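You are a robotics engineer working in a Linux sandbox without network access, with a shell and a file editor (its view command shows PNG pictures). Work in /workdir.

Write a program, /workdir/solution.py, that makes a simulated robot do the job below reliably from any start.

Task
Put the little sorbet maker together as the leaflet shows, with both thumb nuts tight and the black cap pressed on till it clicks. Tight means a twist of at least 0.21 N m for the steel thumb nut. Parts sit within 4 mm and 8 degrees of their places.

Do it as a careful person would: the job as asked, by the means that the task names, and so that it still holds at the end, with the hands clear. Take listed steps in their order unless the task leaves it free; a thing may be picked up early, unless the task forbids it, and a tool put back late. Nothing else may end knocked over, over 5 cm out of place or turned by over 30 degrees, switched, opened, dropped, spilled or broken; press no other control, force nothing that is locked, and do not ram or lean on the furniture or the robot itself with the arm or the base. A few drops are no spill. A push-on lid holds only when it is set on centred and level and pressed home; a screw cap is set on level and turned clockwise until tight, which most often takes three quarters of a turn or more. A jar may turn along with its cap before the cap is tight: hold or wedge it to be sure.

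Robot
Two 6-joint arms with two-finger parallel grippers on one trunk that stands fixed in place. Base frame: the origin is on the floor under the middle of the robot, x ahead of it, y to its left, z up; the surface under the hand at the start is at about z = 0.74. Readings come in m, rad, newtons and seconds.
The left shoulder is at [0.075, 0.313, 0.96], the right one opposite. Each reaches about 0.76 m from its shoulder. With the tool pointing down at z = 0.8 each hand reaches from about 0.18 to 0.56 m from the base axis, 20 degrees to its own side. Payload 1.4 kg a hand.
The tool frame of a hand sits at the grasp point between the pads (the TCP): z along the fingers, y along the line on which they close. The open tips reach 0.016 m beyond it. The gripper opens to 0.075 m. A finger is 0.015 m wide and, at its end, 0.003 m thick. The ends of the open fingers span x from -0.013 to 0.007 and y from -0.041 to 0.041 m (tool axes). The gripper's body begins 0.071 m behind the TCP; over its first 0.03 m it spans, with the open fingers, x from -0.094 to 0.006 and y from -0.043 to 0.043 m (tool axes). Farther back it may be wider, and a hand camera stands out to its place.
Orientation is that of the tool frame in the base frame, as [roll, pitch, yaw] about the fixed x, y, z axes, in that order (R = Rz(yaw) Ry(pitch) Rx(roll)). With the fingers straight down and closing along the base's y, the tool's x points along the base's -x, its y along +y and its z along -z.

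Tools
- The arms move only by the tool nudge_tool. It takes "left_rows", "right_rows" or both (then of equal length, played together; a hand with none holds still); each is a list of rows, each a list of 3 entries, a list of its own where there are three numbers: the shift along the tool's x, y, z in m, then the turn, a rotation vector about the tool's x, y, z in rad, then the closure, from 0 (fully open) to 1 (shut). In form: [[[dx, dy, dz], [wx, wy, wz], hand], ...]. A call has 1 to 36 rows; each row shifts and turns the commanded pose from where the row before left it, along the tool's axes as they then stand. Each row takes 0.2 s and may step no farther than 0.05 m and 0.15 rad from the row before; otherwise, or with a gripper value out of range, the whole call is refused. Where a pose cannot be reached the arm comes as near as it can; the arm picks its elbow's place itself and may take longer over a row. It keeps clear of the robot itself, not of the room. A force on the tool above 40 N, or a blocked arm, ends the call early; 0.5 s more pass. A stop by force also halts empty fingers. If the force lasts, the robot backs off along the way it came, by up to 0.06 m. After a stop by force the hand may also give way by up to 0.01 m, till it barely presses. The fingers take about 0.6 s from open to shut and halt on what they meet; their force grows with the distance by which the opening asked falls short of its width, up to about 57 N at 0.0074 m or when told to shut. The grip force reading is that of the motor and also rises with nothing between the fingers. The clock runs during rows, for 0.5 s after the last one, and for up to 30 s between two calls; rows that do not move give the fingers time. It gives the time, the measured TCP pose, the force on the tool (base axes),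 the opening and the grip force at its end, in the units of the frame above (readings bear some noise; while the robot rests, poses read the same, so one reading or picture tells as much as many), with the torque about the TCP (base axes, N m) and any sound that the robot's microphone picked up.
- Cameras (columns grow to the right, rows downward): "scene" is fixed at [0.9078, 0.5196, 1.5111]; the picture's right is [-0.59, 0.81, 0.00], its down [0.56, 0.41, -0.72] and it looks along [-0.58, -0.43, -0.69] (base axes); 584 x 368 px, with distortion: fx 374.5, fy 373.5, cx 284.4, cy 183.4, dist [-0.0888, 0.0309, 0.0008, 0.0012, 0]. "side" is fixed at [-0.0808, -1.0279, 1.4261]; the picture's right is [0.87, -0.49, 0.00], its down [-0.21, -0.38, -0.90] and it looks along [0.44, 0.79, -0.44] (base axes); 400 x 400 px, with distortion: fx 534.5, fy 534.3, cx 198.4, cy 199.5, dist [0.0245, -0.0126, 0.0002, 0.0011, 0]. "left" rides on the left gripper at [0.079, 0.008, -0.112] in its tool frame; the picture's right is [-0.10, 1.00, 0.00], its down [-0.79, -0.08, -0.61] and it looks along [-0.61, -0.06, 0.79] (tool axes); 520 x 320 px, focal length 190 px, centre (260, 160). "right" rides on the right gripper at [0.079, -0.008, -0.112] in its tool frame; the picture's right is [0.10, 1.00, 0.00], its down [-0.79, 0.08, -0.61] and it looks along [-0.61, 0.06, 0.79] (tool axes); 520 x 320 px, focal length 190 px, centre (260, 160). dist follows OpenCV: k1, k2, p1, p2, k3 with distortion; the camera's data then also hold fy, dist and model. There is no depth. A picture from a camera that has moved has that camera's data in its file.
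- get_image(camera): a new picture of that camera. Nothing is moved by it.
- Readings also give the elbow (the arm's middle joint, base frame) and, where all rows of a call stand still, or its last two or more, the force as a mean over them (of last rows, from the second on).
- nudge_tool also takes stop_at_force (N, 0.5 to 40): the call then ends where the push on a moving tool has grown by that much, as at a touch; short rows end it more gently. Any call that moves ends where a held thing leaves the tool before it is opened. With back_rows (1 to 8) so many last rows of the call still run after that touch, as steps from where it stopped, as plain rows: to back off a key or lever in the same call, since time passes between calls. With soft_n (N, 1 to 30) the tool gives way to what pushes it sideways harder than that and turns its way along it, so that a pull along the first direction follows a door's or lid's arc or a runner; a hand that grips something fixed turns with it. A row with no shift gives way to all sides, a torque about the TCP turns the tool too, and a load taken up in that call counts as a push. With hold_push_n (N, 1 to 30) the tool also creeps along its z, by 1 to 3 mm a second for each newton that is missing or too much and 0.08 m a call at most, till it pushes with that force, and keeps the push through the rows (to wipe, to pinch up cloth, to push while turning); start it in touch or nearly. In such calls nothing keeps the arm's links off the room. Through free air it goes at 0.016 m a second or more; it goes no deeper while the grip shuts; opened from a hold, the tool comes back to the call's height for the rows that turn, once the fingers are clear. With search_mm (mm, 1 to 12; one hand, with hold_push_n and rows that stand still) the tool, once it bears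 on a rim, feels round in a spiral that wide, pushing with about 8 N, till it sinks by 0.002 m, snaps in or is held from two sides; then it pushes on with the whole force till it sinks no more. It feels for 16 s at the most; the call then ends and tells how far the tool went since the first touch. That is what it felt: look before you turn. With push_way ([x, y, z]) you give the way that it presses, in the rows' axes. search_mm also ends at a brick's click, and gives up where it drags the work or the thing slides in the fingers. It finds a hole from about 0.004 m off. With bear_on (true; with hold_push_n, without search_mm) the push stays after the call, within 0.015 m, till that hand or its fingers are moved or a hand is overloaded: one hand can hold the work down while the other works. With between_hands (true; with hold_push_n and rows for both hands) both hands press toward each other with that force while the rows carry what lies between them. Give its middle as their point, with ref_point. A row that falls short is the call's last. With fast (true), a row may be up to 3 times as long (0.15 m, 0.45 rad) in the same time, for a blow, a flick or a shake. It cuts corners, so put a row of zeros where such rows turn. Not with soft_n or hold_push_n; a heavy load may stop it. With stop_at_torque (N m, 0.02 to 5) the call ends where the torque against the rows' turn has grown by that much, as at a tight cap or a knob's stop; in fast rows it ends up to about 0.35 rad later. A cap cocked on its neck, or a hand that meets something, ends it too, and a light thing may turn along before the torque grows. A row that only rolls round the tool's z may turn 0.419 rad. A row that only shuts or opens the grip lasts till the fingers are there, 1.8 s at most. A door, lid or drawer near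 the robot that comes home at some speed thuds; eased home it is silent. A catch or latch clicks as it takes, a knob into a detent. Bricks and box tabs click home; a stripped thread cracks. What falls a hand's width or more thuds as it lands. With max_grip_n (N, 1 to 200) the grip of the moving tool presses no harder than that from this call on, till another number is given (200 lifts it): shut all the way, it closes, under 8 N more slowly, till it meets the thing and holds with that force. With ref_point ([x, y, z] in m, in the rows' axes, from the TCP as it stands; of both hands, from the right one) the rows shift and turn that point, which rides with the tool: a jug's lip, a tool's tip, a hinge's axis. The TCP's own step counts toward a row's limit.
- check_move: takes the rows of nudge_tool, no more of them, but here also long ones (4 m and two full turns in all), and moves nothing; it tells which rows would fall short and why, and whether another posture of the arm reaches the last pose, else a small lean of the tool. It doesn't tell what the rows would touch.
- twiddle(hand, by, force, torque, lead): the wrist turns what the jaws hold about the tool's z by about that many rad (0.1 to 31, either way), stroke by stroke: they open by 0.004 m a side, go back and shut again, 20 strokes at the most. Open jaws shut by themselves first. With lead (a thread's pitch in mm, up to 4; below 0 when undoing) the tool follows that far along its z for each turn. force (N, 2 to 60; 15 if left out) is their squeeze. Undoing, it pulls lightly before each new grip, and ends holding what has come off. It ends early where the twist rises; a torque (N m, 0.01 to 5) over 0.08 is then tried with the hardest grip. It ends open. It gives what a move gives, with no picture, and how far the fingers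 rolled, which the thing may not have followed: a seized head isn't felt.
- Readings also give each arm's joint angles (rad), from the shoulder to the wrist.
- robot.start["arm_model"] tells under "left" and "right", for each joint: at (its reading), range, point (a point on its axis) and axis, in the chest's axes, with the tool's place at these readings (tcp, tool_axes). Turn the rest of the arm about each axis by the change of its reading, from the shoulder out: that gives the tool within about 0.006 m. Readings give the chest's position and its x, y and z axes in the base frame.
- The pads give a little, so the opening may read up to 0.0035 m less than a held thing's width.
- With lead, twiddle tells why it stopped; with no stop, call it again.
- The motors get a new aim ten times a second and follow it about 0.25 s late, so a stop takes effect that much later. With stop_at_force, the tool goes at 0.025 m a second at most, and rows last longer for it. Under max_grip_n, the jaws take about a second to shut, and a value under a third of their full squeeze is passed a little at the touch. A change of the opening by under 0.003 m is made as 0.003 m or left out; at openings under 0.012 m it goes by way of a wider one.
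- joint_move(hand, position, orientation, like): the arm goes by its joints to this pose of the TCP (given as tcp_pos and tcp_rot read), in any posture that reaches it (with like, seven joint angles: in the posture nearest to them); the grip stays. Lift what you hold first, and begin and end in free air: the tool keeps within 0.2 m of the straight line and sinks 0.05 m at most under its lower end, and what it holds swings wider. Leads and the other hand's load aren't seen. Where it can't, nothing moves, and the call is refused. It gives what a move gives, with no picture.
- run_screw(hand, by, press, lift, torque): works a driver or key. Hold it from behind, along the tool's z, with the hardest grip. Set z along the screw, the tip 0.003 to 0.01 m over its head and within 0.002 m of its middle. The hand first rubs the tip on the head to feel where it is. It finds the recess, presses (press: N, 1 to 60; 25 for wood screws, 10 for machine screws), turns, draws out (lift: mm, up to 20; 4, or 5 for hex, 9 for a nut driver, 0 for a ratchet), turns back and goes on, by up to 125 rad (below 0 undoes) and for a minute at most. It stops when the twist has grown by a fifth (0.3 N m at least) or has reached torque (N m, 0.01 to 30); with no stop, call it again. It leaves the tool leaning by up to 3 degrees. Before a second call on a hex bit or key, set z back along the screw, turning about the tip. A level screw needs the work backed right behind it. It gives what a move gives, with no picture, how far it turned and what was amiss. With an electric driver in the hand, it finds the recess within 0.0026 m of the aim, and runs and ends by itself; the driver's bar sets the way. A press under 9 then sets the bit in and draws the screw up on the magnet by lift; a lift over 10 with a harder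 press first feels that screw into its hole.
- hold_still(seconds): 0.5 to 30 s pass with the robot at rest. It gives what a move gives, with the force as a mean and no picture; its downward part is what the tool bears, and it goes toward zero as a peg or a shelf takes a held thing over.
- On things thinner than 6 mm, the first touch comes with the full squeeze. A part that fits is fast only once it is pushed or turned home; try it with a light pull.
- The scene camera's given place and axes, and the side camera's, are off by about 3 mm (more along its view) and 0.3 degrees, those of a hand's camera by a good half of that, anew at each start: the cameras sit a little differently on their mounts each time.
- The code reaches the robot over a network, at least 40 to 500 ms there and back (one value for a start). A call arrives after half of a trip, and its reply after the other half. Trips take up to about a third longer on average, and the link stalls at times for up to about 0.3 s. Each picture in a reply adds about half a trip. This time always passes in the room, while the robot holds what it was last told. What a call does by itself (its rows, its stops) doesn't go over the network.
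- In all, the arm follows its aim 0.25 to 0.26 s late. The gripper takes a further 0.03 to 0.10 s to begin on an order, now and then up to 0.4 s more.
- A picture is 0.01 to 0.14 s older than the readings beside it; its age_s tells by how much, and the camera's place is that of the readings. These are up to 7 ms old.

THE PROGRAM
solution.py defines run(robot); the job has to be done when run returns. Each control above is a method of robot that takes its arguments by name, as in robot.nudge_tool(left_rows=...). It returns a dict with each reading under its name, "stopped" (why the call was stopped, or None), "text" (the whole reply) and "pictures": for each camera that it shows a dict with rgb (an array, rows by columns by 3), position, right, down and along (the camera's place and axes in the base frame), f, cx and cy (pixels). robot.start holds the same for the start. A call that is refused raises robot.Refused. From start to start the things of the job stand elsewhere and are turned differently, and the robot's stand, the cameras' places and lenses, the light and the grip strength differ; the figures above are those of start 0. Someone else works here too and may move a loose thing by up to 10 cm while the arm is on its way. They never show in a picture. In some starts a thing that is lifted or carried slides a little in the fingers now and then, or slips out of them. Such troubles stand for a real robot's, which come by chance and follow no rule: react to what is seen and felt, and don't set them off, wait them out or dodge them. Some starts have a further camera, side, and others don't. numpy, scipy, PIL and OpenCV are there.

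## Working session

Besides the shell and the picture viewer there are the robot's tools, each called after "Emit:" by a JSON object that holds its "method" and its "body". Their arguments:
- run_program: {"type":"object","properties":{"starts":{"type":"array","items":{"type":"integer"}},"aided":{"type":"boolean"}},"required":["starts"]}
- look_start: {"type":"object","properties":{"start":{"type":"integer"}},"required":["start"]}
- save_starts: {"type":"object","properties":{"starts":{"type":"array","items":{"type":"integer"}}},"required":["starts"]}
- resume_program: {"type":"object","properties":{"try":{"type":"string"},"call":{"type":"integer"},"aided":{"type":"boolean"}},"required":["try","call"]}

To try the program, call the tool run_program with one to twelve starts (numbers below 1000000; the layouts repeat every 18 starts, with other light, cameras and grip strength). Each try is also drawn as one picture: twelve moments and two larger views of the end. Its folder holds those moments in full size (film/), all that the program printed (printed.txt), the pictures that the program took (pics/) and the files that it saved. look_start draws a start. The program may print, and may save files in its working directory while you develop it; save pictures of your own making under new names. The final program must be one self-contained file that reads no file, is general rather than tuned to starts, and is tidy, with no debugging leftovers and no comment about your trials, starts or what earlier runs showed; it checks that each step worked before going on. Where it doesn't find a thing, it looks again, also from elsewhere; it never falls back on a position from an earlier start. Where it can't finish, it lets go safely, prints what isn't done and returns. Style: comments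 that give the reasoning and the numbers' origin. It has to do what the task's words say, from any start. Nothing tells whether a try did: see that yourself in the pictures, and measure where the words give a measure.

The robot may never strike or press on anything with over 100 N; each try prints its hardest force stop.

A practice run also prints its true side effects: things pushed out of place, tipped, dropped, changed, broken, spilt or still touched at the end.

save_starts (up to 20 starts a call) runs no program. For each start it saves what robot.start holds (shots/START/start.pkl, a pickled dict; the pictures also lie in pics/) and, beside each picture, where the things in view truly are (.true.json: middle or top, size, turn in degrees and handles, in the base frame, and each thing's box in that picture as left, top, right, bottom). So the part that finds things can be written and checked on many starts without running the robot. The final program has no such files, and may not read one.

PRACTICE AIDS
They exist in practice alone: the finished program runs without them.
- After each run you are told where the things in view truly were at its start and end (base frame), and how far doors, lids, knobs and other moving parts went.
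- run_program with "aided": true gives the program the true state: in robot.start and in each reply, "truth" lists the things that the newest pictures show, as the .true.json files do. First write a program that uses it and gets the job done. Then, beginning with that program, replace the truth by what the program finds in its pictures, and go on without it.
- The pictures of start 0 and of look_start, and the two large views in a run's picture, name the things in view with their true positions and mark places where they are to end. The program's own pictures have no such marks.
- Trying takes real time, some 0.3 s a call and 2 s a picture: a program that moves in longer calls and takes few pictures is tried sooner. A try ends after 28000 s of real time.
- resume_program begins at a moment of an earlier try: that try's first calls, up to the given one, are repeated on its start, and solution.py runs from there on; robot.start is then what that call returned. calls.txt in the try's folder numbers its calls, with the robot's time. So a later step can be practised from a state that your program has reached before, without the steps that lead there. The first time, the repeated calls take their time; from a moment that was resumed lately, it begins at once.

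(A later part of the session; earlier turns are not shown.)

```bash
cd /workdir && cat src/k_job.py
```

```text
# ----------------------------------------------------------------------------
# The job.
# ----------------------------------------------------------------------------
def fmt(v, k=1e3): return np.round(np.asarray(v) * k, 1).tolist()  #dbg
def record(*args): pass  #dbg


class Step:
    """How a part goes in (lengths in mm).

    It ends with its origin at x and height in the pail's frame, and has play there. On the way down it passes
    entries: what it meets, at which height of that, and the play there if it is so little that it needs care.
    """

    def __init__(self, shape, mass, height, play, entries, x=0, yaw=0.0):
        self.shape, self.mass, self.height, self.play = shape, mass, height * MM, play * MM
        self.entries = [(target, level * MM, room * MM) for target, level, room in entries]
        # It comes from 20 mm over its first entry, and over the pail's rim.
        self.top = (max(FLOOR[entries[0][0]] + entries[0][1], 145) + 20) * MM
        # All the right ways to sit; round parts and the nuts may come at any heading.
        self.keyed = shape in (DASHER, BRIDGE, CRANK)
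        self.seats = upright(np.array([x, 0, height]) * MM, yaw) @ symmetries(PAIL if self.keyed else CAN)
        # The points of the part that have to be in line, in its own frame.
        self.probes = np.array([[x, 0, 0] for x in ((-STUD_X, STUD_X) if shape is BRIDGE else (0,))]) * MM


# The leaflet's order. The masses are from how far the arm sags, the plays from the shapes.
FLOOR = {PAIL: 0, CAN: 14, DASHER: 18, CRANK: 184}
STEPS = [Step(CAN, 0.28, 14, 1.3, [(PAIL, 30, 1.3)]),
         Step(DASHER, 0.15, 18, 5, [(CAN, 135, 0)]),
         Step(LID, 0.16, 142, 2.5, [(DASHER, 189, 0), (DASHER, 178, 0), (DASHER, 158, 0), (CAN, 135, 1.5)]),
         Step(BRIDGE, 0.42, 172, 0.9, [(DASHER, 196, 0), (DASHER, 185, 0), (PAIL, STUD_TOP, 0.9), (DASHER, 165, 0)]),
         Step(NUT, 0.05, 184, 0.2, [(PAIL, STUD_TOP, 0.6)], x=STUD_X),
         Step(NUT, 0.05, 184, 0.2, [(PAIL, STUD_TOP, 0.6)], x=-STUD_X),
         Step(CRANK, 0.1, 184, 2.5, [(DASHER, 196, 1.0), (DASHER, 185, 0)], yaw=90 * DEG),
         Step(CAP, 0.01, 203, 2.5, [(CRANK, 30, 0.8)])]
HOVER = 4.5 * MM
HUB = 9 * MM        # the crank sags on its square, so only the middle of its hub tells where the shaft is
# A nut drops till its foot is at THREAD and then sinks by PITCH a turn.
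THREAD, PITCH = 191.5 * MM, 1.25 * MM
FLAT = 60 * DEG


class Fitting:
    """A held part on its way to its seat."""

    def __init__(self, scene, move, step):
        self.scene, self.arm, self.step, self.pail = scene, move.arm, step, scene.part(PAIL)
        self.seat = min(step.seats, key=lambda seat: norm(difference(self.pail.pose @ seat, move.goal)))

    def at(self, shape, height):
        """The part's pose when its origin is at this height of the pail or of a thing in it."""
        target, pivot = self.scene.part(shape), HUB if shape is CRANK else height
        pose = self.pail.pose @ self.seat
        pose[:3, 3] = apply(target.pose, np.r_[self.seat[:2, 3], pivot]) + (height - pivot) * EZ
        if self.step.shape is CRANK:
            pose = pose @ spin(2, wrap(heading(target.pose) - heading(pose), 90 * DEG))
        return pose

    def hand(self, shape, height):
        return self.at(shape, height) @ inv(self.arm.grip)

    def above(self, shape, height):
        """How far the part's highest probe is above that."""
        probes = self.step.probes
        return (apply(self.arm.pose @ self.arm.grip, probes) - apply(self.at(shape, height), probes))[:, 2].max()


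class Job(Scene):
    # ---- Taking and leaving parts ----
    def arrive(self, arm, T, up):
        """Come down on T from up above it."""
        path = arm.reach(line(shift(up) @ T, T, norm(up) / 4.5))
        # Joints that the way down hardly moves get a run-up of their own, or friction would leave them anywhere.
        travel = path[-1] - path[0]
        way = np.where(np.abs(travel) > 0.004, np.sign(travel), np.where(arm.way < 0, -1, 1))
        path -= np.outer(np.linspace(1, 0, len(path)), way * np.maximum(0.016 - np.abs(travel), 0))
        path[-1] = arm.solve(T, way)
        back = np.linspace(arm.goal, path[0], 2 + int(np.abs(path[0] - arm.goal).max() / 0.04))[1:]
        arm.run([*back, path[0], *path[1:-1], (path[-2] + 3 * path[-1]) / 4, path[-1]])
        print('   arrive', fmt(difference(arm.pose, T)), fmt(arm.q - arm.goal), fmt(arm.bias))  #dbg
        arm.learn()

    def grasp(self, move, mass):
        """Close the fingers on a part."""
        arm, body = move.arm, move.body
        self.park(self.other(arm))
        arm.closure, arm.opening = 1 - move.opening / FULL_OPENING, max(arm.opening, move.opening)
        up, height = way_in(body.pose @ move.hand), hover_height(body, body.pose @ move.hand)

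        def hand(over):
            return shift(up * over) @ body.pose @ move.hand

        first = self.approach(arm, arm.reach(hand(height)), body)
        self.go(arm, arm.reach(hand(height)))
        arm.resync()
        first.spread = 2.5 * VIEW_SPREAD
        self.sighted([first, self.look(arm)], body)
        for _ in range(3):
            self.arrive(arm, hand(height - 0.016), up * 0.02)
            if norm(difference(arm.pose, arm.target)[:3]) < 0.3 * (move.opening - move.width) - MM:
                break
        arm.run(arm.straight(hand(0), 0.006))
        miss = difference(hand(0), arm.pose)[:3]
        if norm(miss) > 1.5 * MM:
            arm.run(arm.straight(shift(np.clip(0.7 * miss, -0.003, 0.003)) @ arm.target, 0.001))
        print('  at pick', fmt(miss), fmt(difference(arm.pose, hand(0))))  #dbg
        arm.play_rows(arm.finger_rows(0), max_grip_n=200)
        print('  closed', fmt(difference(arm.pose, hand(0))), arm.opening, arm.reply[arm.side + '_grasp_force'])  #dbg
        if not max(move.width - 0.006, 0.0025) < arm.opening < move.width + 0.004:
            body.lost = True
            raise Trouble(f"the fingers closed to {arm.opening / MM:.0f} mm on the {body.shape.name}")
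        arm.held, arm.grip = body, inv(arm.pose) @ body.pose
        arm.load = np.r_[apply(arm.grip, body.shape.middle), mass]

    def lift(self, arm, height):
        arm.run(arm.straight(shift(0, 0, height) @ arm.target, 0.006))
        print('  lifted', fmt(difference(arm.pose, arm.target)), arm.opening, fmt(arm.force, 1))  #dbg
        self.check_grip(arm, self.look(arm))

    def check_grip(self, arm, view):
        """See how the part sits in the fingers; it may have slid in them, or out of them."""
        body = arm.held
        others = self.but(body)
        # A small part's lean hardly shows, so it counts as unchanged unless another one fits clearly better.
        lean = 0.012 if body.shape in (NUT, CAP, LID) else 0.03
        new = Body(body.shape, shift(align(view, body, others, 0.004)) @ body.pose, [0.0012] * 3 + [lean] * 3, body.pose)
        fit([view], [new], others, trust=0.2)
        print('  grip', fmt(difference(new.pose, body.pose)), round(new.score, 2), round(new.seen), arm.opening)  #dbg
        if new.score < 0.62 and new.seen > 15:
            slid = refine([view], body.shape, body.pose, others, 0.01, 0.2)
            print('  slid?', fmt(difference(slid.pose, body.pose)), round(slid.score, 2), round(slid.seen))  #dbg
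            new = slid if slid.score > new.score + 0.1 and slid.seen > 15 else new
        record([view], [new], others)  #dbg
        if arm.opening < 0.0025:
            arm.held, arm.load, body.lost = None, NO_LOAD, True
            raise Trouble(f"the {body.shape.name} has slipped out of the fingers")
        arm.grip = inv(view.tool) @ new.pose

    def release(self, arm, opening):
        body = arm.held
        body.pose = arm.pose @ arm.grip
        arm.held, arm.load = None, NO_LOAD
        arm.freeze()
        arm.play_rows(arm.rows([arm.goal]) + arm.finger_rows(opening))
        T = arm.target
        arm.run(arm.straight(shift(way_in(T) * hover_height(body, T)) @ T, 0.008))

    def set_down(self, move):
        """Put the held part on the table."""
        arm, body = move.arm, move.body
        self.travel(arm, arm.reach(shift(0, 0, LIFT) @ move.goal @ inv(arm.grip)))
        self.check_grip(arm, self.look(arm))
        arm.run(arm.straight(shift(0, 0, -0.003) @ move.goal @ inv(arm.grip), 0.004))
        self.release(arm, move.opening)
        body.pose = move.goal
        self.sighted([self.look(arm)], body)

    # ---- Measuring a part against the pail, with both hands' cameras ----
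    def loosen(self, body, spread):
        """The bodies for a fit: body, the pail about where it is, and its contents where they sit in it."""
        pail = self.part(PAIL)
        pail.expected, pail.spread = upright(pail.position, heading(pail.pose)), [0.002] * 3 + [0.003, 0.003, 0.01]
        body.expected, body.spread = body.pose, spread
        return [body, *self.assembled]

    def bring_observer(self, fitting):
        """Put the other hand's camera where it best tells how the held part lies to what it has to meet."""
        arm, step, observer = fitting.arm, fitting.step, self.other(fitting.arm)
        shape, height, _ = max(step.entries, key=lambda entry: entry[2])
        postures = [arm.reach(fitting.hand(*place)) for place in ((shape, height + HOVER), (PAIL, step.top), (PAIL, step.height))]
        others = self.but(arm.held, *self.assembled)
        own, hand = self.imagine(arm, postures[0]), arm_as_body(arm)
        own.blockers, hand.pose = [], own.tool
        bodies = self.loosen(Body(step.shape, own.tool @ arm.grip), [0.002] * 3 + [0.02] * 3)
        # How the probes shift against the target when the cameras and the bodies move; height matters less.
        probes, target = apply(bodies[0].pose, step.probes), bodies.index(self.part(shape))
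        J = np.zeros((len(probes), 2 + len(bodies), 3, 6))
        for k, sign in ((0, 1), (target, -1)):
            J[:, 2 + k] = [sign * carried(probe - bodies[k].position)[:3] * [[1], [1], [0.4]] for probe in probes]
        J = J.swapaxes(1, 2).reshape(3 * len(probes), -1)
        centre = probes.mean(0)
        options = [view for view in self.lookouts(observer, centre, self.room(observer, postures=postures), 120)
                   if unit(view.camera[:3, 3] - centre)[2] > 0.15][:50]
        if not options:
            raise Trouble(f"the {observer.side} hand finds no place to watch from")
        options[0].spread = LOOSE_VIEW
        known = prior_equations([own, options[0]], bodies, np.zeros((2, 6)))[0]
        index = np.r_[0:6, 12:len(known)]
        known[np.ix_(index, index)] += 0.03 * edge_equations([own], bodies, others, 1)[0]

        def doubt(view):
            view.blockers, H = [hand], known.copy()
            H[6:, 6:] += 0.03 * edge_equations([view], bodies, others, 1)[0]
            return np.trace(J @ np.linalg.solve(H, J.T))

        best = min(options, key=doubt)
        print('  observer options', len(options), best.q.round(2), fmt(best.camera[:3, 3] - centre), fmt(np.sqrt(doubt(best) / len(probes))))  #dbg
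        self.travel(observer, best.q)

    def measure(self, arm, body):
        """Fit the part, the pail and its contents to both hands' pictures; the working hand's camera sets the frame."""
        pail, own = self.part(PAIL), self.look(arm)
        if arm.held:
            self.check_grip(arm, own)
        self.sighted([own], pail)
        side, others = self.look(self.other(arm)), self.but(body, *self.assembled)
        register(side, self.assembled, [body, *others])
        lean = 0.04 if not arm.held else 0.012 if body.shape in (NUT, CAP, LID) else 0.02
        bodies = self.loosen(body, [0.002] * 3 + [lean] * 3)
        old = [b.pose for b in bodies]  #dbg
        cameras = fit([own, side], bodies, others, trust=0.1)
        for b, o in zip(bodies, old): print('  measured', b.shape.name, fmt(difference(b.pose, o)), round(b.score, 2), round(b.seen), fmt(difference(inv(pail.pose) @ b.pose, np.eye(4))) if b is not pail else (fmt(b.position), fmt(tilt(b.pose)), fmt(side.rest))) if b.seen > 10 else 0  #dbg
        record([own, side], bodies, others, cameras)  #dbg
        if pail.score < 0.45:
            pail.lost = True
            raise Trouble("the pail is not where it was")
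        if arm.held:
            arm.grip = inv(own.tool) @ body.pose

    def settle(self, body, fitting):
        """Check that a part that was let go sits right, and from then on fit it as riding on the pail."""
        step, rest = fitting.step, inv(fitting.pail.pose) @ body.pose
        miss = difference(rest, fitting.seat)
        print('  released at', fmt(miss))  #dbg
        # A part that has caught on something is 7 mm high at the least; the crank sags by 4 degrees.
        if (body.score < 0.35 or norm(miss[:2]) > step.play + 0.003 or abs(miss[2]) > 0.0035
                or norm(miss[3:] * [1, 1, step.keyed]) > 7.5 * DEG):
            body.lost = body.score < 0.45
            raise Trouble(f"the {body.shape.name} does not sit right")
        position = fitting.seat[:3, 3] + np.r_[miss[:2], 0] * min(1, step.play / norm(miss[:2]))
        body.expected = make_pose(position, rest[:3, :3]) if body.shape is CRANK else upright(position, heading(rest))
        lean = 0.015 if body.shape is CRANK else 0.002
        body.base, body.spread = fitting.pail, [0.3 * MM + 0.25 * step.play] * 2 + [0.4 * MM, lean, lean, 0.02]
        self.assembled.append(body)
        # What goes over the dasher's shaft pulls it to within a millimetre of its own middle.
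        if body.shape in (LID, BRIDGE, CRANK):
            dasher = self.part(DASHER)
            dasher.expected = upright(np.r_[apply(body.expected, HUB * EZ)[:2], FLOOR[DASHER] * MM], heading(dasher.expected))
            dasher.spread = [0.7 * MM] * 2 + dasher.spread[2:]

    # ---- Fitting a part ----
    def trim(self, arm, probes, wanted, tolerance):
        """Set the wrist so that the shoulder alone will lower the probes (tool frame) onto the wanted points.

        A joint that moves stops anywhere within some mrad, but one at rest stays put. So only the joints that
        have to are moved, again and again till the readings agree.
        """
        joints = np.arange(3, 4 + len(probes))
        for _ in range(9):
            now = apply(arm.pose, probes)
            J = np.array([jacobian(arm.frames, point)[:3] for point in now])
            dip = (wanted - now)[:, 2].mean() / J[:, 2, 1].mean()
            miss = (now + J[..., 1] * dip - wanted)[:, :2]
            print('    trim', fmt(miss), fmt((now - wanted)[:, 2]))  #dbg
            levers = J[:, :2, joints].reshape(-1, len(joints))
            change = np.zeros(6)
            change[joints] = np.linalg.lstsq(levers, -miss.ravel(), rcond=None)[0]
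            change[joints] *= np.abs(change[joints]) * np.abs(levers).max(0) > 0.4 * tolerance
            if norm(miss).max() < tolerance or not change.any():
                return
            arm.freeze()
            goal = arm.goal + np.clip(change, -0.04, 0.04)
            run_up = np.sign(change) * np.maximum(np.abs(goal - arm.goal), 0.016)
            arm.run([goal - run_up * share for share in (1, 1, 0.7, 0.4, 0.15, 0)])
            arm.bias += 0.2 * np.clip(arm.goal - arm.q, -0.01, 0.01) * (change != 0)

    def dip(self, fitting, shape, height):
        """Lower the part past an entry by the shoulder alone, which is about level with it; tells if it went in."""
        arm = fitting.arm
        arm.freeze()
        for drop in (fitting.above(shape, height) + 0.006, 0.004):
            turn = drop / arm.pressing()[1]
            arm.run(np.linspace(arm.goal, arm.goal + turn * np.eye(6)[1], 5)[1:])
            print('  dip', shape.name, fmt(height), fmt(apply(arm.pose @ arm.grip, fitting.step.probes) - apply(fitting.at(shape, height), fitting.step.probes)), fmt(arm.force, 1))  #dbg
            # Friction holds a free part back by up to 3 mm; one that is stuck stays about level with the entry.
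            if not -0.004 < fitting.above(shape, height) < -0.001:
                break
        return fitting.above(shape, height) < -0.004

    def sink(self, fitting, shape, height):
        """Lower the part straight past an entry; tells if it went in."""
        for depth in (0.006, 0.009):
            fitting.arm.run(fitting.arm.straight(fitting.hand(shape, height - depth), 0.004))
            print('  sink', shape.name, fmt(height), fmt(fitting.above(shape, height)))  #dbg
            if not -0.004 < fitting.above(shape, height) < -0.001:
                break
        return fitting.above(shape, height) < -0.004

    def feel_for(self, fitting, shape, height):
        """Rub the part on the entry in a widening spiral, so that it drops in where it is nearly in line."""
        arm = fitting.arm
        # The arm gives 5 mm a newton sideways, so the part's own spiral is some millimetres narrower.
        rows = np.arange(1, 61)
        radius = np.interp(rows, [0, 6, 54, 60], [0, 0.002, 0.008, 0])
        twist = (0.12 if fitting.step.shape is CRANK else 0.02) * np.sin(0.47 * rows) * np.minimum(radius / 0.004, 1)
        circles = shift(radius[:, None] * np.c_[np.cos(0.8 * rows), np.sin(0.8 * rows), 0 * rows])
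        path = arm.reach(circles @ fitting.at(shape, height) @ spin(2, twist) @ inv(arm.grip))
        arm.run(path, np.outer(np.interp(rows, [0, 3, 57, 60], [0, 2.5, 2.5, 0]), arm.pressing()))
        print('  felt', fmt(difference(arm.pose @ arm.grip, fitting.at(shape, height))))  #dbg
        return self.sink(fitting, shape, height)

    def enter(self, fitting, shape, height, play):
        """Bring the held part past one entry; tells if that worked."""
        arm, step = fitting.arm, fitting.step
        if fitting.above(shape, height) > 0.025:
            arm.run(arm.straight(fitting.hand(shape, height + HOVER + 0.012)))
        if not play:
            if step.entries[0][:2] == (shape, height):
                self.arrive(arm, fitting.hand(shape, height + HOVER), 0.012 * EZ)
            return self.sink(fitting, shape, height) or self.feel_for(fitting, shape, height)
        for _ in range(2):
            self.arrive(arm, fitting.hand(shape, height + HOVER), 0.012 * EZ)
            self.measure(arm, arm.held)
            self.trim(arm, apply(arm.grip, step.probes), apply(fitting.at(shape, height), step.probes), 0.5 * play)
            if self.dip(fitting, shape, height) or self.feel_for(fitting, shape, height):
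                return True
        return False

    def insert(self, fitting):
        """Carry the held part over its place and lower it through all entries."""
        arm, step = fitting.arm, fitting.step
        self.park(self.other(arm))
        self.check_grip(arm, self.approach(arm, arm.reach(fitting.hand(PAIL, step.top)), fitting.pail))
        self.go(arm, arm.reach(fitting.hand(PAIL, step.top)))
        arm.resync()
        for _ in range(2):
            self.bring_observer(fitting)
            self.measure(arm, arm.held)
            if all(self.enter(fitting, *entry) for entry in step.entries):
                return
            arm.run(arm.straight(fitting.hand(PAIL, step.top)))
        raise Trouble(f"the {step.shape.name} does not go in")

    def screw(self, fitting, move):
        """Run a nut down its stud stroke by stroke, till it is tight."""
        arm, seat = fitting.arm, fitting.step.height
        height = np.clip(seat + fitting.above(PAIL, seat), seat, THREAD)

        def angle():
            """How far the hand has turned clockwise from the start of its stroke."""
            return (heading(fitting.at(PAIL, seat)) - heading(arm.pose @ arm.grip) + FLAT) % (6 * FLAT) - FLAT

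        def arc(end, pace, pitch=PITCH):
            angles = np.linspace(angle(), end, 2 + int(abs(end - angle()) / pace))
            over = np.maximum(height - seat - pitch * (angles - angles[0]) / (6 * FLAT), 0)
            return arm.reach(shift(np.outer(over, EZ)) @ fitting.at(PAIL, seat) @ spin(2, -angles) @ inv(arm.grip))

        # It takes about 6 turns; the first stroke also presses the nut on its thread.
        for stroke in range(int(9 * 6 * FLAT / move.stroke)):
            if angle() > move.stroke - 10 * DEG:
                arm.grip = inv(move.hand)
                back = arc((angle() + 10 * DEG) % FLAT - 10 * DEG, 0.14, 0)
                arm.play_rows(arm.finger_rows(move.width + 0.016) + arm.rows([*back, back[-1]]) + arm.finger_rows(0))
                self.look(arm)  #dbg
            start, path = angle(), arc(move.stroke, 0.11 if height > seat + 1.5 * PITCH else 0.06)
            force = np.interp(range(len(path)), [0, 2, len(path) - 3, len(path) - 1], [0, 2, 2, 0]) * (stroke == 0)
            stopped = arm.follow(path, np.outer(force, arm.pressing()), stop_at_torque=0.2, max_grip_n=20)
            height -= PITCH * (angle() - start) / (6 * FLAT)
            print('   stroke', stroke, round(start / DEG), round(angle() / DEG), 'h', fmt(height), fmt(arm.q - arm.goal), 'off', fmt((arm.pose @ arm.grip)[:3, 3] - fitting.at(PAIL, height)[:3, 3]), 'tq', fmt(arm.torque), 'open', arm.opening, arm.reply[arm.side + '_grasp_force'])  #dbg
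            if stopped and self.tighten(arm, arc, angle):
                return
        raise Trouble("a nut does not get tight")

    def tighten(self, arm, arc, angle):
        arm.play_rows(arm.finger_rows(0), max_grip_n=200)
        return arm.follow(arc(angle() + 15 * DEG, 0.008), stop_at_torque=0.4)

    def press(self, fitting):
        """Push the held cap down, harder and harder, till it clicks."""
        arm = fitting.arm
        arm.run(arm.straight(fitting.hand(CRANK, 0.019), 0.004))
        down, force, clicked = arm.pressing(), 0, False
        while force < 36 and not clicked:
            arm.run([arm.goal] * 4, np.outer(force + np.arange(1, 5), down))
            force, clicked = force + 4, "click" in arm.reply["text"]
            print('  press', force, fmt(fitting.above(CRANK, 0.019)), fmt(difference(arm.pose, arm.target)), fmt(arm.force, 1))  #dbg
        arm.run([arm.goal] * 4, np.outer(force * np.array([0.7, 0.4, 0.2, 0]), down))
        if not clicked:
            raise Trouble("the cap has not clicked")

    def place(self, move, step, started):
        """Bring the held part to its seat, unless it is started there already; fasten it, let go and check it."""
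        arm, fitting = move.arm, Fitting(self, move, step)
        if started:
            self.bring_observer(fitting)
        else:
            self.insert(fitting)
        try:
            if step.shape is NUT:
                self.screw(fitting, move)
            elif step.shape is CAP:
                self.press(fitting)
            else:
                arm.run(arm.straight(fitting.hand(PAIL, step.height - 0.003), 0.004))
            print('  seat', fmt(difference(arm.pose @ arm.grip, fitting.at(PAIL, step.height))), fmt(arm.force, 1))  #dbg
        finally:
            self.release(arm, move.width + 0.016)
        self.measure(arm, move.body)
        self.settle(move.body, fitting)

    # ---- Choosing what to do next ----
    def started(self, body, step):
        """Whether a nut or the cap is on its pin already, so that it must not be pulled at."""
        miss = difference(inv(self.part(PAIL).pose) @ body.pose, step.seats[0])
        return body.shape in (NUT, CAP) and norm(miss[:2]) < 0.005 and abs(miss[2]) < 0.011 and tilt(body.pose) < 0.2

    def lift_for(self, body, step):
        """How far a part has to be lifted; one that has caught in the pail must go back past all entries."""
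        x, y, z = apply(inv(self.part(PAIL).pose), body.position)
        return max(LIFT, step.top - z) if np.hypot(x, y) < 0.075 or z > 0.1 else LIFT

    def move_to_seat(self, body, step):
        return plan_move(self.arms, self.room, body, self.lift_for(body, step), self.part(PAIL).pose @ step.seats,
                         step.top - step.height, step.shape is NUT)

    def move_aside(self, body, step):
        """A move to a spot on the table from which the part can then be taken to its seat."""
        for poses in itertools.islice(free_spots(body.shape, self.part(BENCH), self.but(body)), 8):
            move, pose = plan_move(self.arms, self.room, body, self.lift_for(body, step), poses, LIFT), body.pose
            if move.arm:
                body.pose = move.goal
                useful, body.pose = self.move_to_seat(body, step).arm, pose
                if useful:
                    return move
        return Move()

    def move_held(self, arm, goals, rise, screw=False):
        """The best move to one of the goals with the hold that the arm has."""
        opening, hand = arm.opening + 0.016, inv(arm.grip)
        costs, strokes = setting_costs(self.room(arm, opening, [arm.held]), hand[None], goals, rise, screw)
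        k = costs.argmin()
        return Move(costs[0, k], arm, arm.held, arm.opening, opening, hand, goals[k], strokes[0, k]) if costs[0, k] < np.inf else Move()

    def put_aside(self, arm):
        self.park(self.other(arm))
        for poses in free_spots(arm.held.shape, self.part(BENCH), self.but(arm.held)):
            if (move := self.move_held(arm, poses, LIFT)).arm:
                return self.set_down(move)
        raise DeadEnd(f"there is no room to set the {arm.held.shape.name} down")

    def advance(self, step, keep_hold):
        """Make one move toward the end of a step."""
        bodies = [body for body in self.things if body.shape is step.shape and body not in self.assembled]
        for body in self.but(*(arm.held for arm in self.arms)):
            if body.lost and (body.shape in (PAIL, CAN, DASHER) or all(each.lost for each in bodies) and body in bodies):
                self.locate(body)
        for arm in self.arms:
            if arm.held:
                move = self.move_held(arm, self.part(PAIL).pose @ step.seats, step.top - step.height, step.shape is NUT)
                return self.place(move, step, False) if move.arm and keep_hold else self.put_aside(arm)
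        for arm in self.arms:
            self.park(arm)
        bodies = [body for body in bodies if self.started(body, step)] or [body for body in bodies if not body.lost]
        move = min((self.move_to_seat(body, step) for body in bodies), key=lambda move: move.cost)
        direct = move.arm is not None
        if not direct:
            move = min((self.move_aside(body, step) for body in bodies), key=lambda move: move.cost)
        if not move.arm:
            raise DeadEnd(f"no way was found to take the {step.shape.name}")
        print(step.shape.name, move.arm.side, round(move.cost, 1), 'direct', direct, 'width', fmt(move.width), 'pitch', round(np.arccos(-(move.goal @ move.hand)[2, 2]) / DEG), 't', move.arm.reply['t'])  #dbg
        body = move.body
        started, lift = direct and self.started(body, step), self.lift_for(body, step)
        if started:
            body.pose = min(body.pose @ symmetries(body.shape), key=lambda T: (heading(move.goal) - heading(T)) % (2 * np.pi))
        self.grasp(move, step.mass)
        if not started:
            self.lift(move.arm, lift)
        return self.place(move, step, started) if direct else self.set_down(move)

    def back_off(self):
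        """After a trouble: open empty fingers, and raise the hands straight up out of the work."""
        for arm in self.arms:
            if arm.held and arm.opening < 0.0025:
                arm.held.lost, arm.held, arm.load = True, None, NO_LOAD
            arm.freeze()
            if not arm.held and arm.closure > 0.9:
                arm.play_rows(arm.finger_rows(arm.opening + 0.016))
            room = self.room(arm)
            lowest = apply(arm.pose, room.hand[:, :3])[:, 2].min()
            path = arm.solve(line(arm.target, shift(0, 0, max(self.ceiling() + 0.01 - lowest, 0)) @ arm.target), arm.play)
            arm.follow(list(itertools.takewhile(lambda q: joint_room(q) > 0.02 and room.gap(q)[0] > -0.01, path)))

    def do(self, step):
        count, keep_hold, reason = len(self.assembled), False, f"the {step.shape.name} cannot be held right"
        for _ in range(8):
            try:
                self.advance(step, keep_hold)
            except Trouble as trouble:
                print("Trouble:", trouble, 't', max(a.reply['t'] for a in self.arms))  #dbg
                # If only the pail has moved, the hold on the part is as good as before.
                reason, keep_hold = trouble, self.part(PAIL).lost
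                self.back_off()
            if len(self.assembled) > count:
                return
        raise DeadEnd(reason)
```

```bash
cd /workdir && cat src/a_math.py src/b_kin.py src/c_arm.py
```

```text
import contextlib
import copy
import dataclasses
import functools
import itertools

import cv2
import numpy as np
from scipy import sparse
from scipy.ndimage import maximum_filter1d
from scipy.sparse.csgraph import connected_components
from scipy.spatial import ConvexHull
from scipy.spatial.transform import Rotation

# ----------------------------------------------------------------------------
# Geometry helpers. A pose is a 4x4 matrix; most helpers also take stacks.
# ----------------------------------------------------------------------------
EX, EY, EZ = np.eye(3)
DEG = np.pi / 180
MM = 0.001


def unit(v):
    return v / np.maximum(np.linalg.norm(v, axis=-1, keepdims=True), 1e-12)


def norm(v):
    return np.linalg.norm(v, axis=-1)


def wrap(angle, period=2 * np.pi):
    return (angle + period / 2) % period - period / 2


def shift(*xyz):
    """Pose that shifts by a vector, or by x, y, z."""
    v = np.asarray(xyz[0] if len(xyz) == 1 else xyz, float)
    T = np.broadcast_to(np.eye(4), v.shape[:-1] + (4, 4)).copy()
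    T[..., :3, 3] = v
    return T


def spin(axis, angle):
    """Pose that turns about the coordinate axis 0, 1 or 2."""
    angle = np.asarray(angle, float)
    T = np.broadcast_to(np.eye(4), angle.shape + (4, 4)).copy()
    i, j = (axis + 1) % 3, (axis + 2) % 3
    T[..., i, i] = T[..., j, j] = np.cos(angle)
    T[..., j, i] = np.sin(angle)
    T[..., i, j] = -np.sin(angle)
    return T


def make_pose(position, R):
    T = shift(position)
    T[..., :3, :3] = R
    return T


def inv(T):
    R = np.swapaxes(T[..., :3, :3], -1, -2)
    return make_pose(-(R @ T[..., :3, 3:])[..., 0], R)


def apply(T, points):
    return points @ np.swapaxes(T[..., :3, :3], -1, -2) + (T[..., None, :3, 3] if T.ndim > 2 else T[:3, 3])


def moved(T, step):
    """T shifted by step[:3] and turned about its own origin by step[3:] (base axes)."""
    return make_pose(T[:3, 3] + step[:3], Rotation.from_rotvec(step[3:]).as_matrix() @ T[:3, :3])


def difference(A, B):
    """The step for which moved(B, step) is A."""
    return np.r_[A[:3, 3] - B[:3, 3], Rotation.from_matrix(A[:3, :3] @ B[:3, :3].T).as_rotvec()]


def carried(lever):
    """How a step of a pose shifts and turns another that is fixed to it, lever away (6x6)."""
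    return np.block([[np.eye(3), np.cross(np.eye(3), lever).T], [np.zeros((3, 3)), np.eye(3)]])


def heading(T):
    """Turn about the vertical of a pose that stands about upright."""
    return np.arctan2(T[1, 0] - T[0, 1], T[0, 0] + T[1, 1])


def tilt(T):
    return np.arccos(np.clip(T[2, 2], -1, 1))


def upright(position, yaw=0.0):
    return shift(position) @ spin(2, yaw)


def line(A, B, step=0.01, turn=0.05):
    """Poses on the straight way from A (left out) to B."""
    d = difference(B, A)
    n = max(1, int(np.ceil(max(norm(d[:3]) / step, norm(d[3:]) / turn))))
    return np.array([moved(A, d * i / n) for i in range(1, n + 1)])


def grid(reach, step):
    """Points round zero, as far as reach (one number for each axis) and step apart."""
    axes = [np.arange(-(r // step), r // step + 1) * step for r in np.asarray(reach) + 1e-9]
    return np.stack(np.meshgrid(*axes), -1).reshape(-1, len(axes))


class Trouble(Exception):
    """A step did not work; the text says what was seen or felt."""


class DeadEnd(Exception):
    """As Trouble, where trying again would not help."""


# ----------------------------------------------------------------------------
# Kinematics. Lengths and ranges are those of robot.start["arm_model"]. Both
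# arms use the same joint signs here: swing, shoulder, elbow, wrist pitch, wrist
# yaw and roll, all zero with the upper arm upright and the tool pointing ahead.
# ----------------------------------------------------------------------------
SHOULDER = {"left": np.array([0.06, 0.3, 0.96]), "right": np.array([0.06, -0.3, 0.96])}
LINKS = np.array([[0, 0, 0], [0.02, 0, 0], [0, 0, 0.264], [0.245, 0, 0.06], [0.074, 0, 0], [0, 0, 0]])
JOINT_AXES = [2, 1, 1, 1, 2, 0]
FLANGE_TO_TCP = shift(0.1663, 0, -0.044) @ spin(1, np.pi / 2)
# The elbow's lower end is where the arm is almost straight, not its stop.
Q_MIN = np.array([-2.0, -1.53, -1.15, -1.535, -1.535, -2.059])
Q_MAX = np.array([2.0, 2.05, 1.48, 1.535, 1.535, 2.059])
# Rough masses of the links after the shoulder (kg), only to shape the sag.
LINK_MASS = np.array([1.47, 0.98, 0.47, 0.40, 0.70])
GRAVITY = -9.81 * EZ
NO_LOAD = np.zeros(4)       # a load is its centre in the tool frame and its mass


def joint_frames(side, q):
    """The frames after each joint and, last, the TCP's: shape (..., 7, 4, 4)."""
    T, frames = shift(SHOULDER[side]), []
    for j in range(6):
        T = T @ shift(LINKS[j]) @ spin(JOINT_AXES[j], q[..., j])
        frames.append(T)
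    return np.stack(frames + [T @ FLANGE_TO_TCP], -3)


def forward(side, q):
    return joint_frames(side, q)[..., 6, :, :]


def jacobian(frames, point):
    """Shift of a point on the hand and turn of the hand for each joint (6x6)."""
    axes = frames[range(6), :3, JOINT_AXES]
    return np.vstack([np.cross(axes, point - frames[:6, :3, 3]).T, axes.T])


def inverse(side, T):
    """Joint angles with the elbow up; NaN where the pose is too far away."""
    F = T @ inv(FLANGE_TO_TCP)
    wrist = F[..., :3, 3] - SHOULDER[side]
    swing = np.arctan2(wrist[..., 1], wrist[..., 0])
    R = spin(2, -swing) @ F
    pitch = wrap(np.arctan2(-R[..., 2, 0], R[..., 0, 0]) - 1.2) + 1.2
    yaw = np.arcsin(np.clip(R[..., 1, 0], -1, 1))
    roll = np.arctan2(-R[..., 1, 2], R[..., 1, 1])
    x = np.hypot(wrist[..., 0], wrist[..., 1]) - LINKS[1, 0] - LINKS[4, 0] * np.cos(pitch)
    z = wrist[..., 2] + LINKS[4, 0] * np.sin(pitch)
    upper, fore = LINKS[2, 2], norm(LINKS[3])
    with np.errstate(invalid="ignore"):
        bend = np.arccos((x * x + z * z - upper ** 2 - fore ** 2) / (2 * upper * fore))
    shoulder = np.arctan2(x, z) - np.arctan2(fore * np.sin(bend), upper + fore * np.cos(bend))
    elbow = bend - np.arctan2(LINKS[3, 0], LINKS[3, 2])
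    return np.stack([swing, shoulder, elbow, pitch - shoulder - elbow, yaw, roll], -1)


def joint_room(q):
    """Distance to the nearest joint limit (rad); below zero out of reach."""
    return np.nan_to_num(np.minimum(q - Q_MIN, Q_MAX - q), nan=-1).min(-1)


def gravity_torque(frames, load=NO_LOAD, link_mass=LINK_MASS):
    """Torque of the links' weight and of a load on each joint."""
    origins = frames[..., :3, 3]
    hand = apply(frames[..., 6, :, :], np.array([[-0.04, 0, -0.09], load[:3]]))
    centres = np.concatenate([(origins[..., 1:5, :] + origins[..., 2:6, :]) / 2, hand], -2)
    masses = np.r_[link_mass, load[3]]
    torques = []
    for j, first in enumerate([0, 0, 1, 2, 3, 4]):
        moment = masses[first:] @ (centres[..., first:, :] - origins[..., j, None, :])
        torques.append((frames[..., j, :3, JOINT_AXES[j]] * np.cross(moment, GRAVITY)).sum(-1))
    return np.stack(torques, -1)


# ----------------------------------------------------------------------------
# One arm: its readings, its calibration and the rows that move it.
# ----------------------------------------------------------------------------
# How far a moving joint trails its command, and half the play of its gear
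# (rad); both measured by moving single joints to and fro under the camera.
FRICTION_LAG = np.array([5.0, 10.0, 10.0, 8.0, 7.5, 5.0]) * 1e-3
GEAR_PLAY = np.array([2.8, 0.65, 0.3, 0.2, 0.8, 0.8]) * 1e-3
# The joints' springiness (N m/rad), from how far they sag under the parts' weights.
STIFFNESS = np.array([80, 80, 80, 10, 10, 10])
# Half the play that the arm's own weight takes up, and the torque (N m) that it needs for that.
WEIGHT_PLAY = np.array([0, 5.0, 0, 2.0, 1.6, 0]) * 1e-3
PLAY_TORQUE = np.array([1, 0.3, 1, 0.08, 0.08, 1])
# Unknowns of the calibration: joint offsets, sag per N m, the place of the arm's foot and that of the camera
# on its mount. Their expected values and spreads are from fits to some thousand pictures in all postures.
OFFSET, SAG, FOOT, MOUNT = (slice(6 * i, 6 * i + 6) for i in range(4))
ERROR_MEAN = np.r_[[0, 0, -1, 0, 0, 0], [0, 0.8, 1.05, 4.2, 10.5, 45], [3, 0, -1, 0, -17, 0], [0] * 6] * 1e-3
ERROR_SPREAD = np.r_[[7, 7, 7, 45, 25, 50], [0.001, 0.15, 0.4, 0.5, 1, 10], [11, 3, 3, 3, 6, 3],
                     [1.6, 1.6, 1.6, 2, 2, 6]] * 1e-3
FULL_OPENING = 0.075


def camera_pose(picture):
    u, _, vt = np.linalg.svd(np.array([picture[axis] for axis in ("right", "down", "along")]).T)
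    return make_pose(picture["position"], u @ vt)


def camera_mount(side):
    """The hand camera's pose in the tool frame, as the readings have it."""
    sign = 1 if side == "left" else -1
    R = Rotation.from_euler("xyz", [-37.77, 0, 90 + sign * 5.6], degrees=True).as_matrix()
    return make_pose([0.079, sign * 0.0077, -0.1124], R)


class Arm:
    def __init__(self, robot, side):
        self.robot, self.side = robot, side
        self.errors = ERROR_MEAN.copy()
        self.way = np.zeros(6)      # each joint's last direction of travel, -1 to 1
        self.play = np.zeros(6)     # where each gear stands in its play, -1 to 1
        self.bias = np.zeros(6)     # command less reading, apart from friction
        self.skew = np.zeros(6)     # the camera's reading less the tool's, which is constant in the base frame
        self.closure, self.load = 0.0, NO_LOAD
        self.held = self.grip = None    # the body in the fingers, and its pose in the tool frame
        self.read(robot.start)
        self.aim = forward(side, self.q)    # the commanded pose, which no reading tells
        self.goal = self.q.copy()           # the joint angles that the command should give

    def read(self, reply):
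        side = self.side
        R = Rotation.from_euler("xyz", reply[side + "_tcp_rot"]).as_matrix()
        self.q = inverse(side, make_pose(reply[side + "_tcp_pos"], R))
        self.opening = reply[side + "_opening"]
        self.force = np.array(reply[side + "_ft_force"])
        self.torque = np.array(reply[side + "_ft_torque"])
        self.reply = reply
        extra = [l for l in reply.get('text', '').split('\n') if l and not l.startswith(('t:', 'left', 'right', 'chest'))]  #dbg
        if reply is not self.robot.start and (extra or reply['stopped']): print('   >>', reply['t'], reply['stopped'], extra, [k for k in reply if not k.startswith(('left', 'right', 'chest', 'stopped', 'text', 't', 'pictures', 'real'))])  #dbg

    def angles(self, camera):
        """The joint readings that go with a reading of the camera's pose, which is less noisy than the tool's."""
        return inverse(self.side, moved(camera, -self.skew) @ inv(camera_mount(self.side)))

    def true_frames(self, q, play):
        """Joint frames with the calibration's corrections applied."""
        e = self.errors
        torque = gravity_torque(joint_frames(self.side, q))
        frames = joint_frames(self.side, q + e[OFFSET] + e[SAG] * torque - GEAR_PLAY * play
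                              + WEIGHT_PLAY * np.tanh(torque / PLAY_TORQUE))
        foot = shift(SHOULDER[self.side])
        return moved(foot, e[FOOT]) @ inv(foot) @ frames

    def mount(self):
        return moved(camera_mount(self.side), self.errors[MOUNT])

    @property
    def frames(self):
        return self.true_frames(self.q, self.play)

    @property
    def pose(self):
        """Where the TCP truly is."""
        return self.frames[6]

    @property
    def target(self):
        """Where the TCP was last sent."""
        return self.true_frames(self.goal, self.play)[6]

    def solve(self, T, play=0.0):
        """The joint readings at which the TCP truly is at T; NaN out of reach."""
        q = inverse(self.side, T)
        for _ in range(3):
            q = inverse(self.side, forward(self.side, q) @ inv(self.true_frames(q, play)[..., 6, :, :]) @ T)
        return q

    def reach(self, T):
        """As solve, for poses that the arm has to reach."""
        q = self.solve(T, self.play)
        if not joint_room(q).min() > 0:
            raise Trouble(f"the {self.side} arm cannot reach where it has to go")
        return q

    def command(self, q, push=0.0):
        """The pose to ask for, so that the joints come to rest at q and push with these torques."""
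        # The robot makes up for the weight of its links, but not for what the hand holds.
        torque = push - gravity_torque(joint_frames(self.side, q), self.load, np.zeros(5))
        return forward(self.side, np.clip(q + self.bias + FRICTION_LAG * self.way + torque / STIFFNESS, Q_MIN, Q_MAX))

    def rows(self, path, push=0.0):
        """Rows that lead the joints through path."""
        rows = []
        for q, pushing in zip(path, np.broadcast_to(push, (len(path), 6))):
            change = q - self.goal
            self.way = np.clip(self.way + change / 0.003, -1, 1)
            self.play = np.clip(self.play + change / GEAR_PLAY, -1, 1)
            self.goal = q
            for aim in line(self.aim, self.command(q, pushing), 0.048, 0.145):
                # The robot rounds the rows; rounded here already, they add up to a known pose.
                step = difference(inv(self.aim) @ aim, np.eye(4))
                step = np.r_[step[:3].round(4), step[3:].round(3)]
                rows.append([step[:3].tolist(), step[3:].tolist(), float(self.closure)])
                self.aim = self.aim @ moved(np.eye(4), step)
        return rows

    def finger_rows(self, opening):
        """A row that only moves the fingers; it lasts till they are there."""
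        self.closure = float(np.clip(1 - opening / FULL_OPENING, 0, 1))
        return [[[0.0] * 3, [0.0] * 3, self.closure]]

    def play_rows(self, rows, **options):
        """Returns why the rows were stopped early, if they were."""
        for first in range(0, len(rows), 36):
            self.read(self.robot.nudge_tool(**{self.side + "_rows": rows[first:first + 36]}, **options))
            if stopped := self.reply["stopped"]:
                self.relax()
                return stopped
        return None

    def follow(self, path, push=0.0, **options):
        """Play a joint path, 0.2 s a point."""
        return self.play_rows(self.rows(path, push), **options)

    def run(self, path, push=0.0):
        """Play a joint path on which nothing should stop the arm."""
        if stopped := self.follow(path, push):
            raise Trouble(f"the {self.side} arm was {stopped}")

    def relax(self):
        """Command the hand to where it is; after a stop the robot has changed the command in a way of its own."""
        self.freeze()
        self.aim = self.command(self.goal)
        self.resync()

    def pressing(self):
        """The joint torques that press the held part down with one newton."""
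        return -jacobian(self.frames, (self.pose @ self.grip)[:3, 3])[2]

    def learn(self):
        """In free air, take a little of what the joints still miss into the next commands; most of it is chance."""
        self.bias += 0.1 * np.clip(self.goal - self.q, -0.015, 0.015)

    def resync(self):
        """Make sure of the commanded pose: unlike the rows, joint_move takes it as a whole."""
        angles = Rotation.from_matrix(self.aim[:3, :3]).as_euler("xyz")
        with contextlib.suppress(self.robot.Refused):
            self.read(self.robot.joint_move(hand=self.side, position=self.aim[:3, 3].tolist(),
                                            orientation=angles.tolist(), like=self.reply[self.side + "_joint angles"]))

    def glide(self, corners, pace=0.13):
        """Straight joint moves from corner to corner, each begun and ended gently."""
        path = [self.goal]
        for q in corners:
            n = int(np.ceil(np.abs(q - path[-1]).max() / pace)) + 3
            speeds = np.minimum(np.minimum(np.arange(n) + 0.7, np.arange(n)[::-1] + 0.3) / 2.5, 1)
            path += list(path[-1] + np.outer(np.cumsum(speeds) / speeds.sum(), q - path[-1]))
        return self.follow(path[1:])

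    def freeze(self):
        """Command the joints to where they are, so that friction holds those that are not moved next."""
        self.goal, self.way = self.q.copy(), np.zeros(6)

    def straight(self, T, step=0.008):
        """The joint path on which the TCP goes straight from its target to T."""
        return self.reach(line(self.target, T, step, 6 * step))
```

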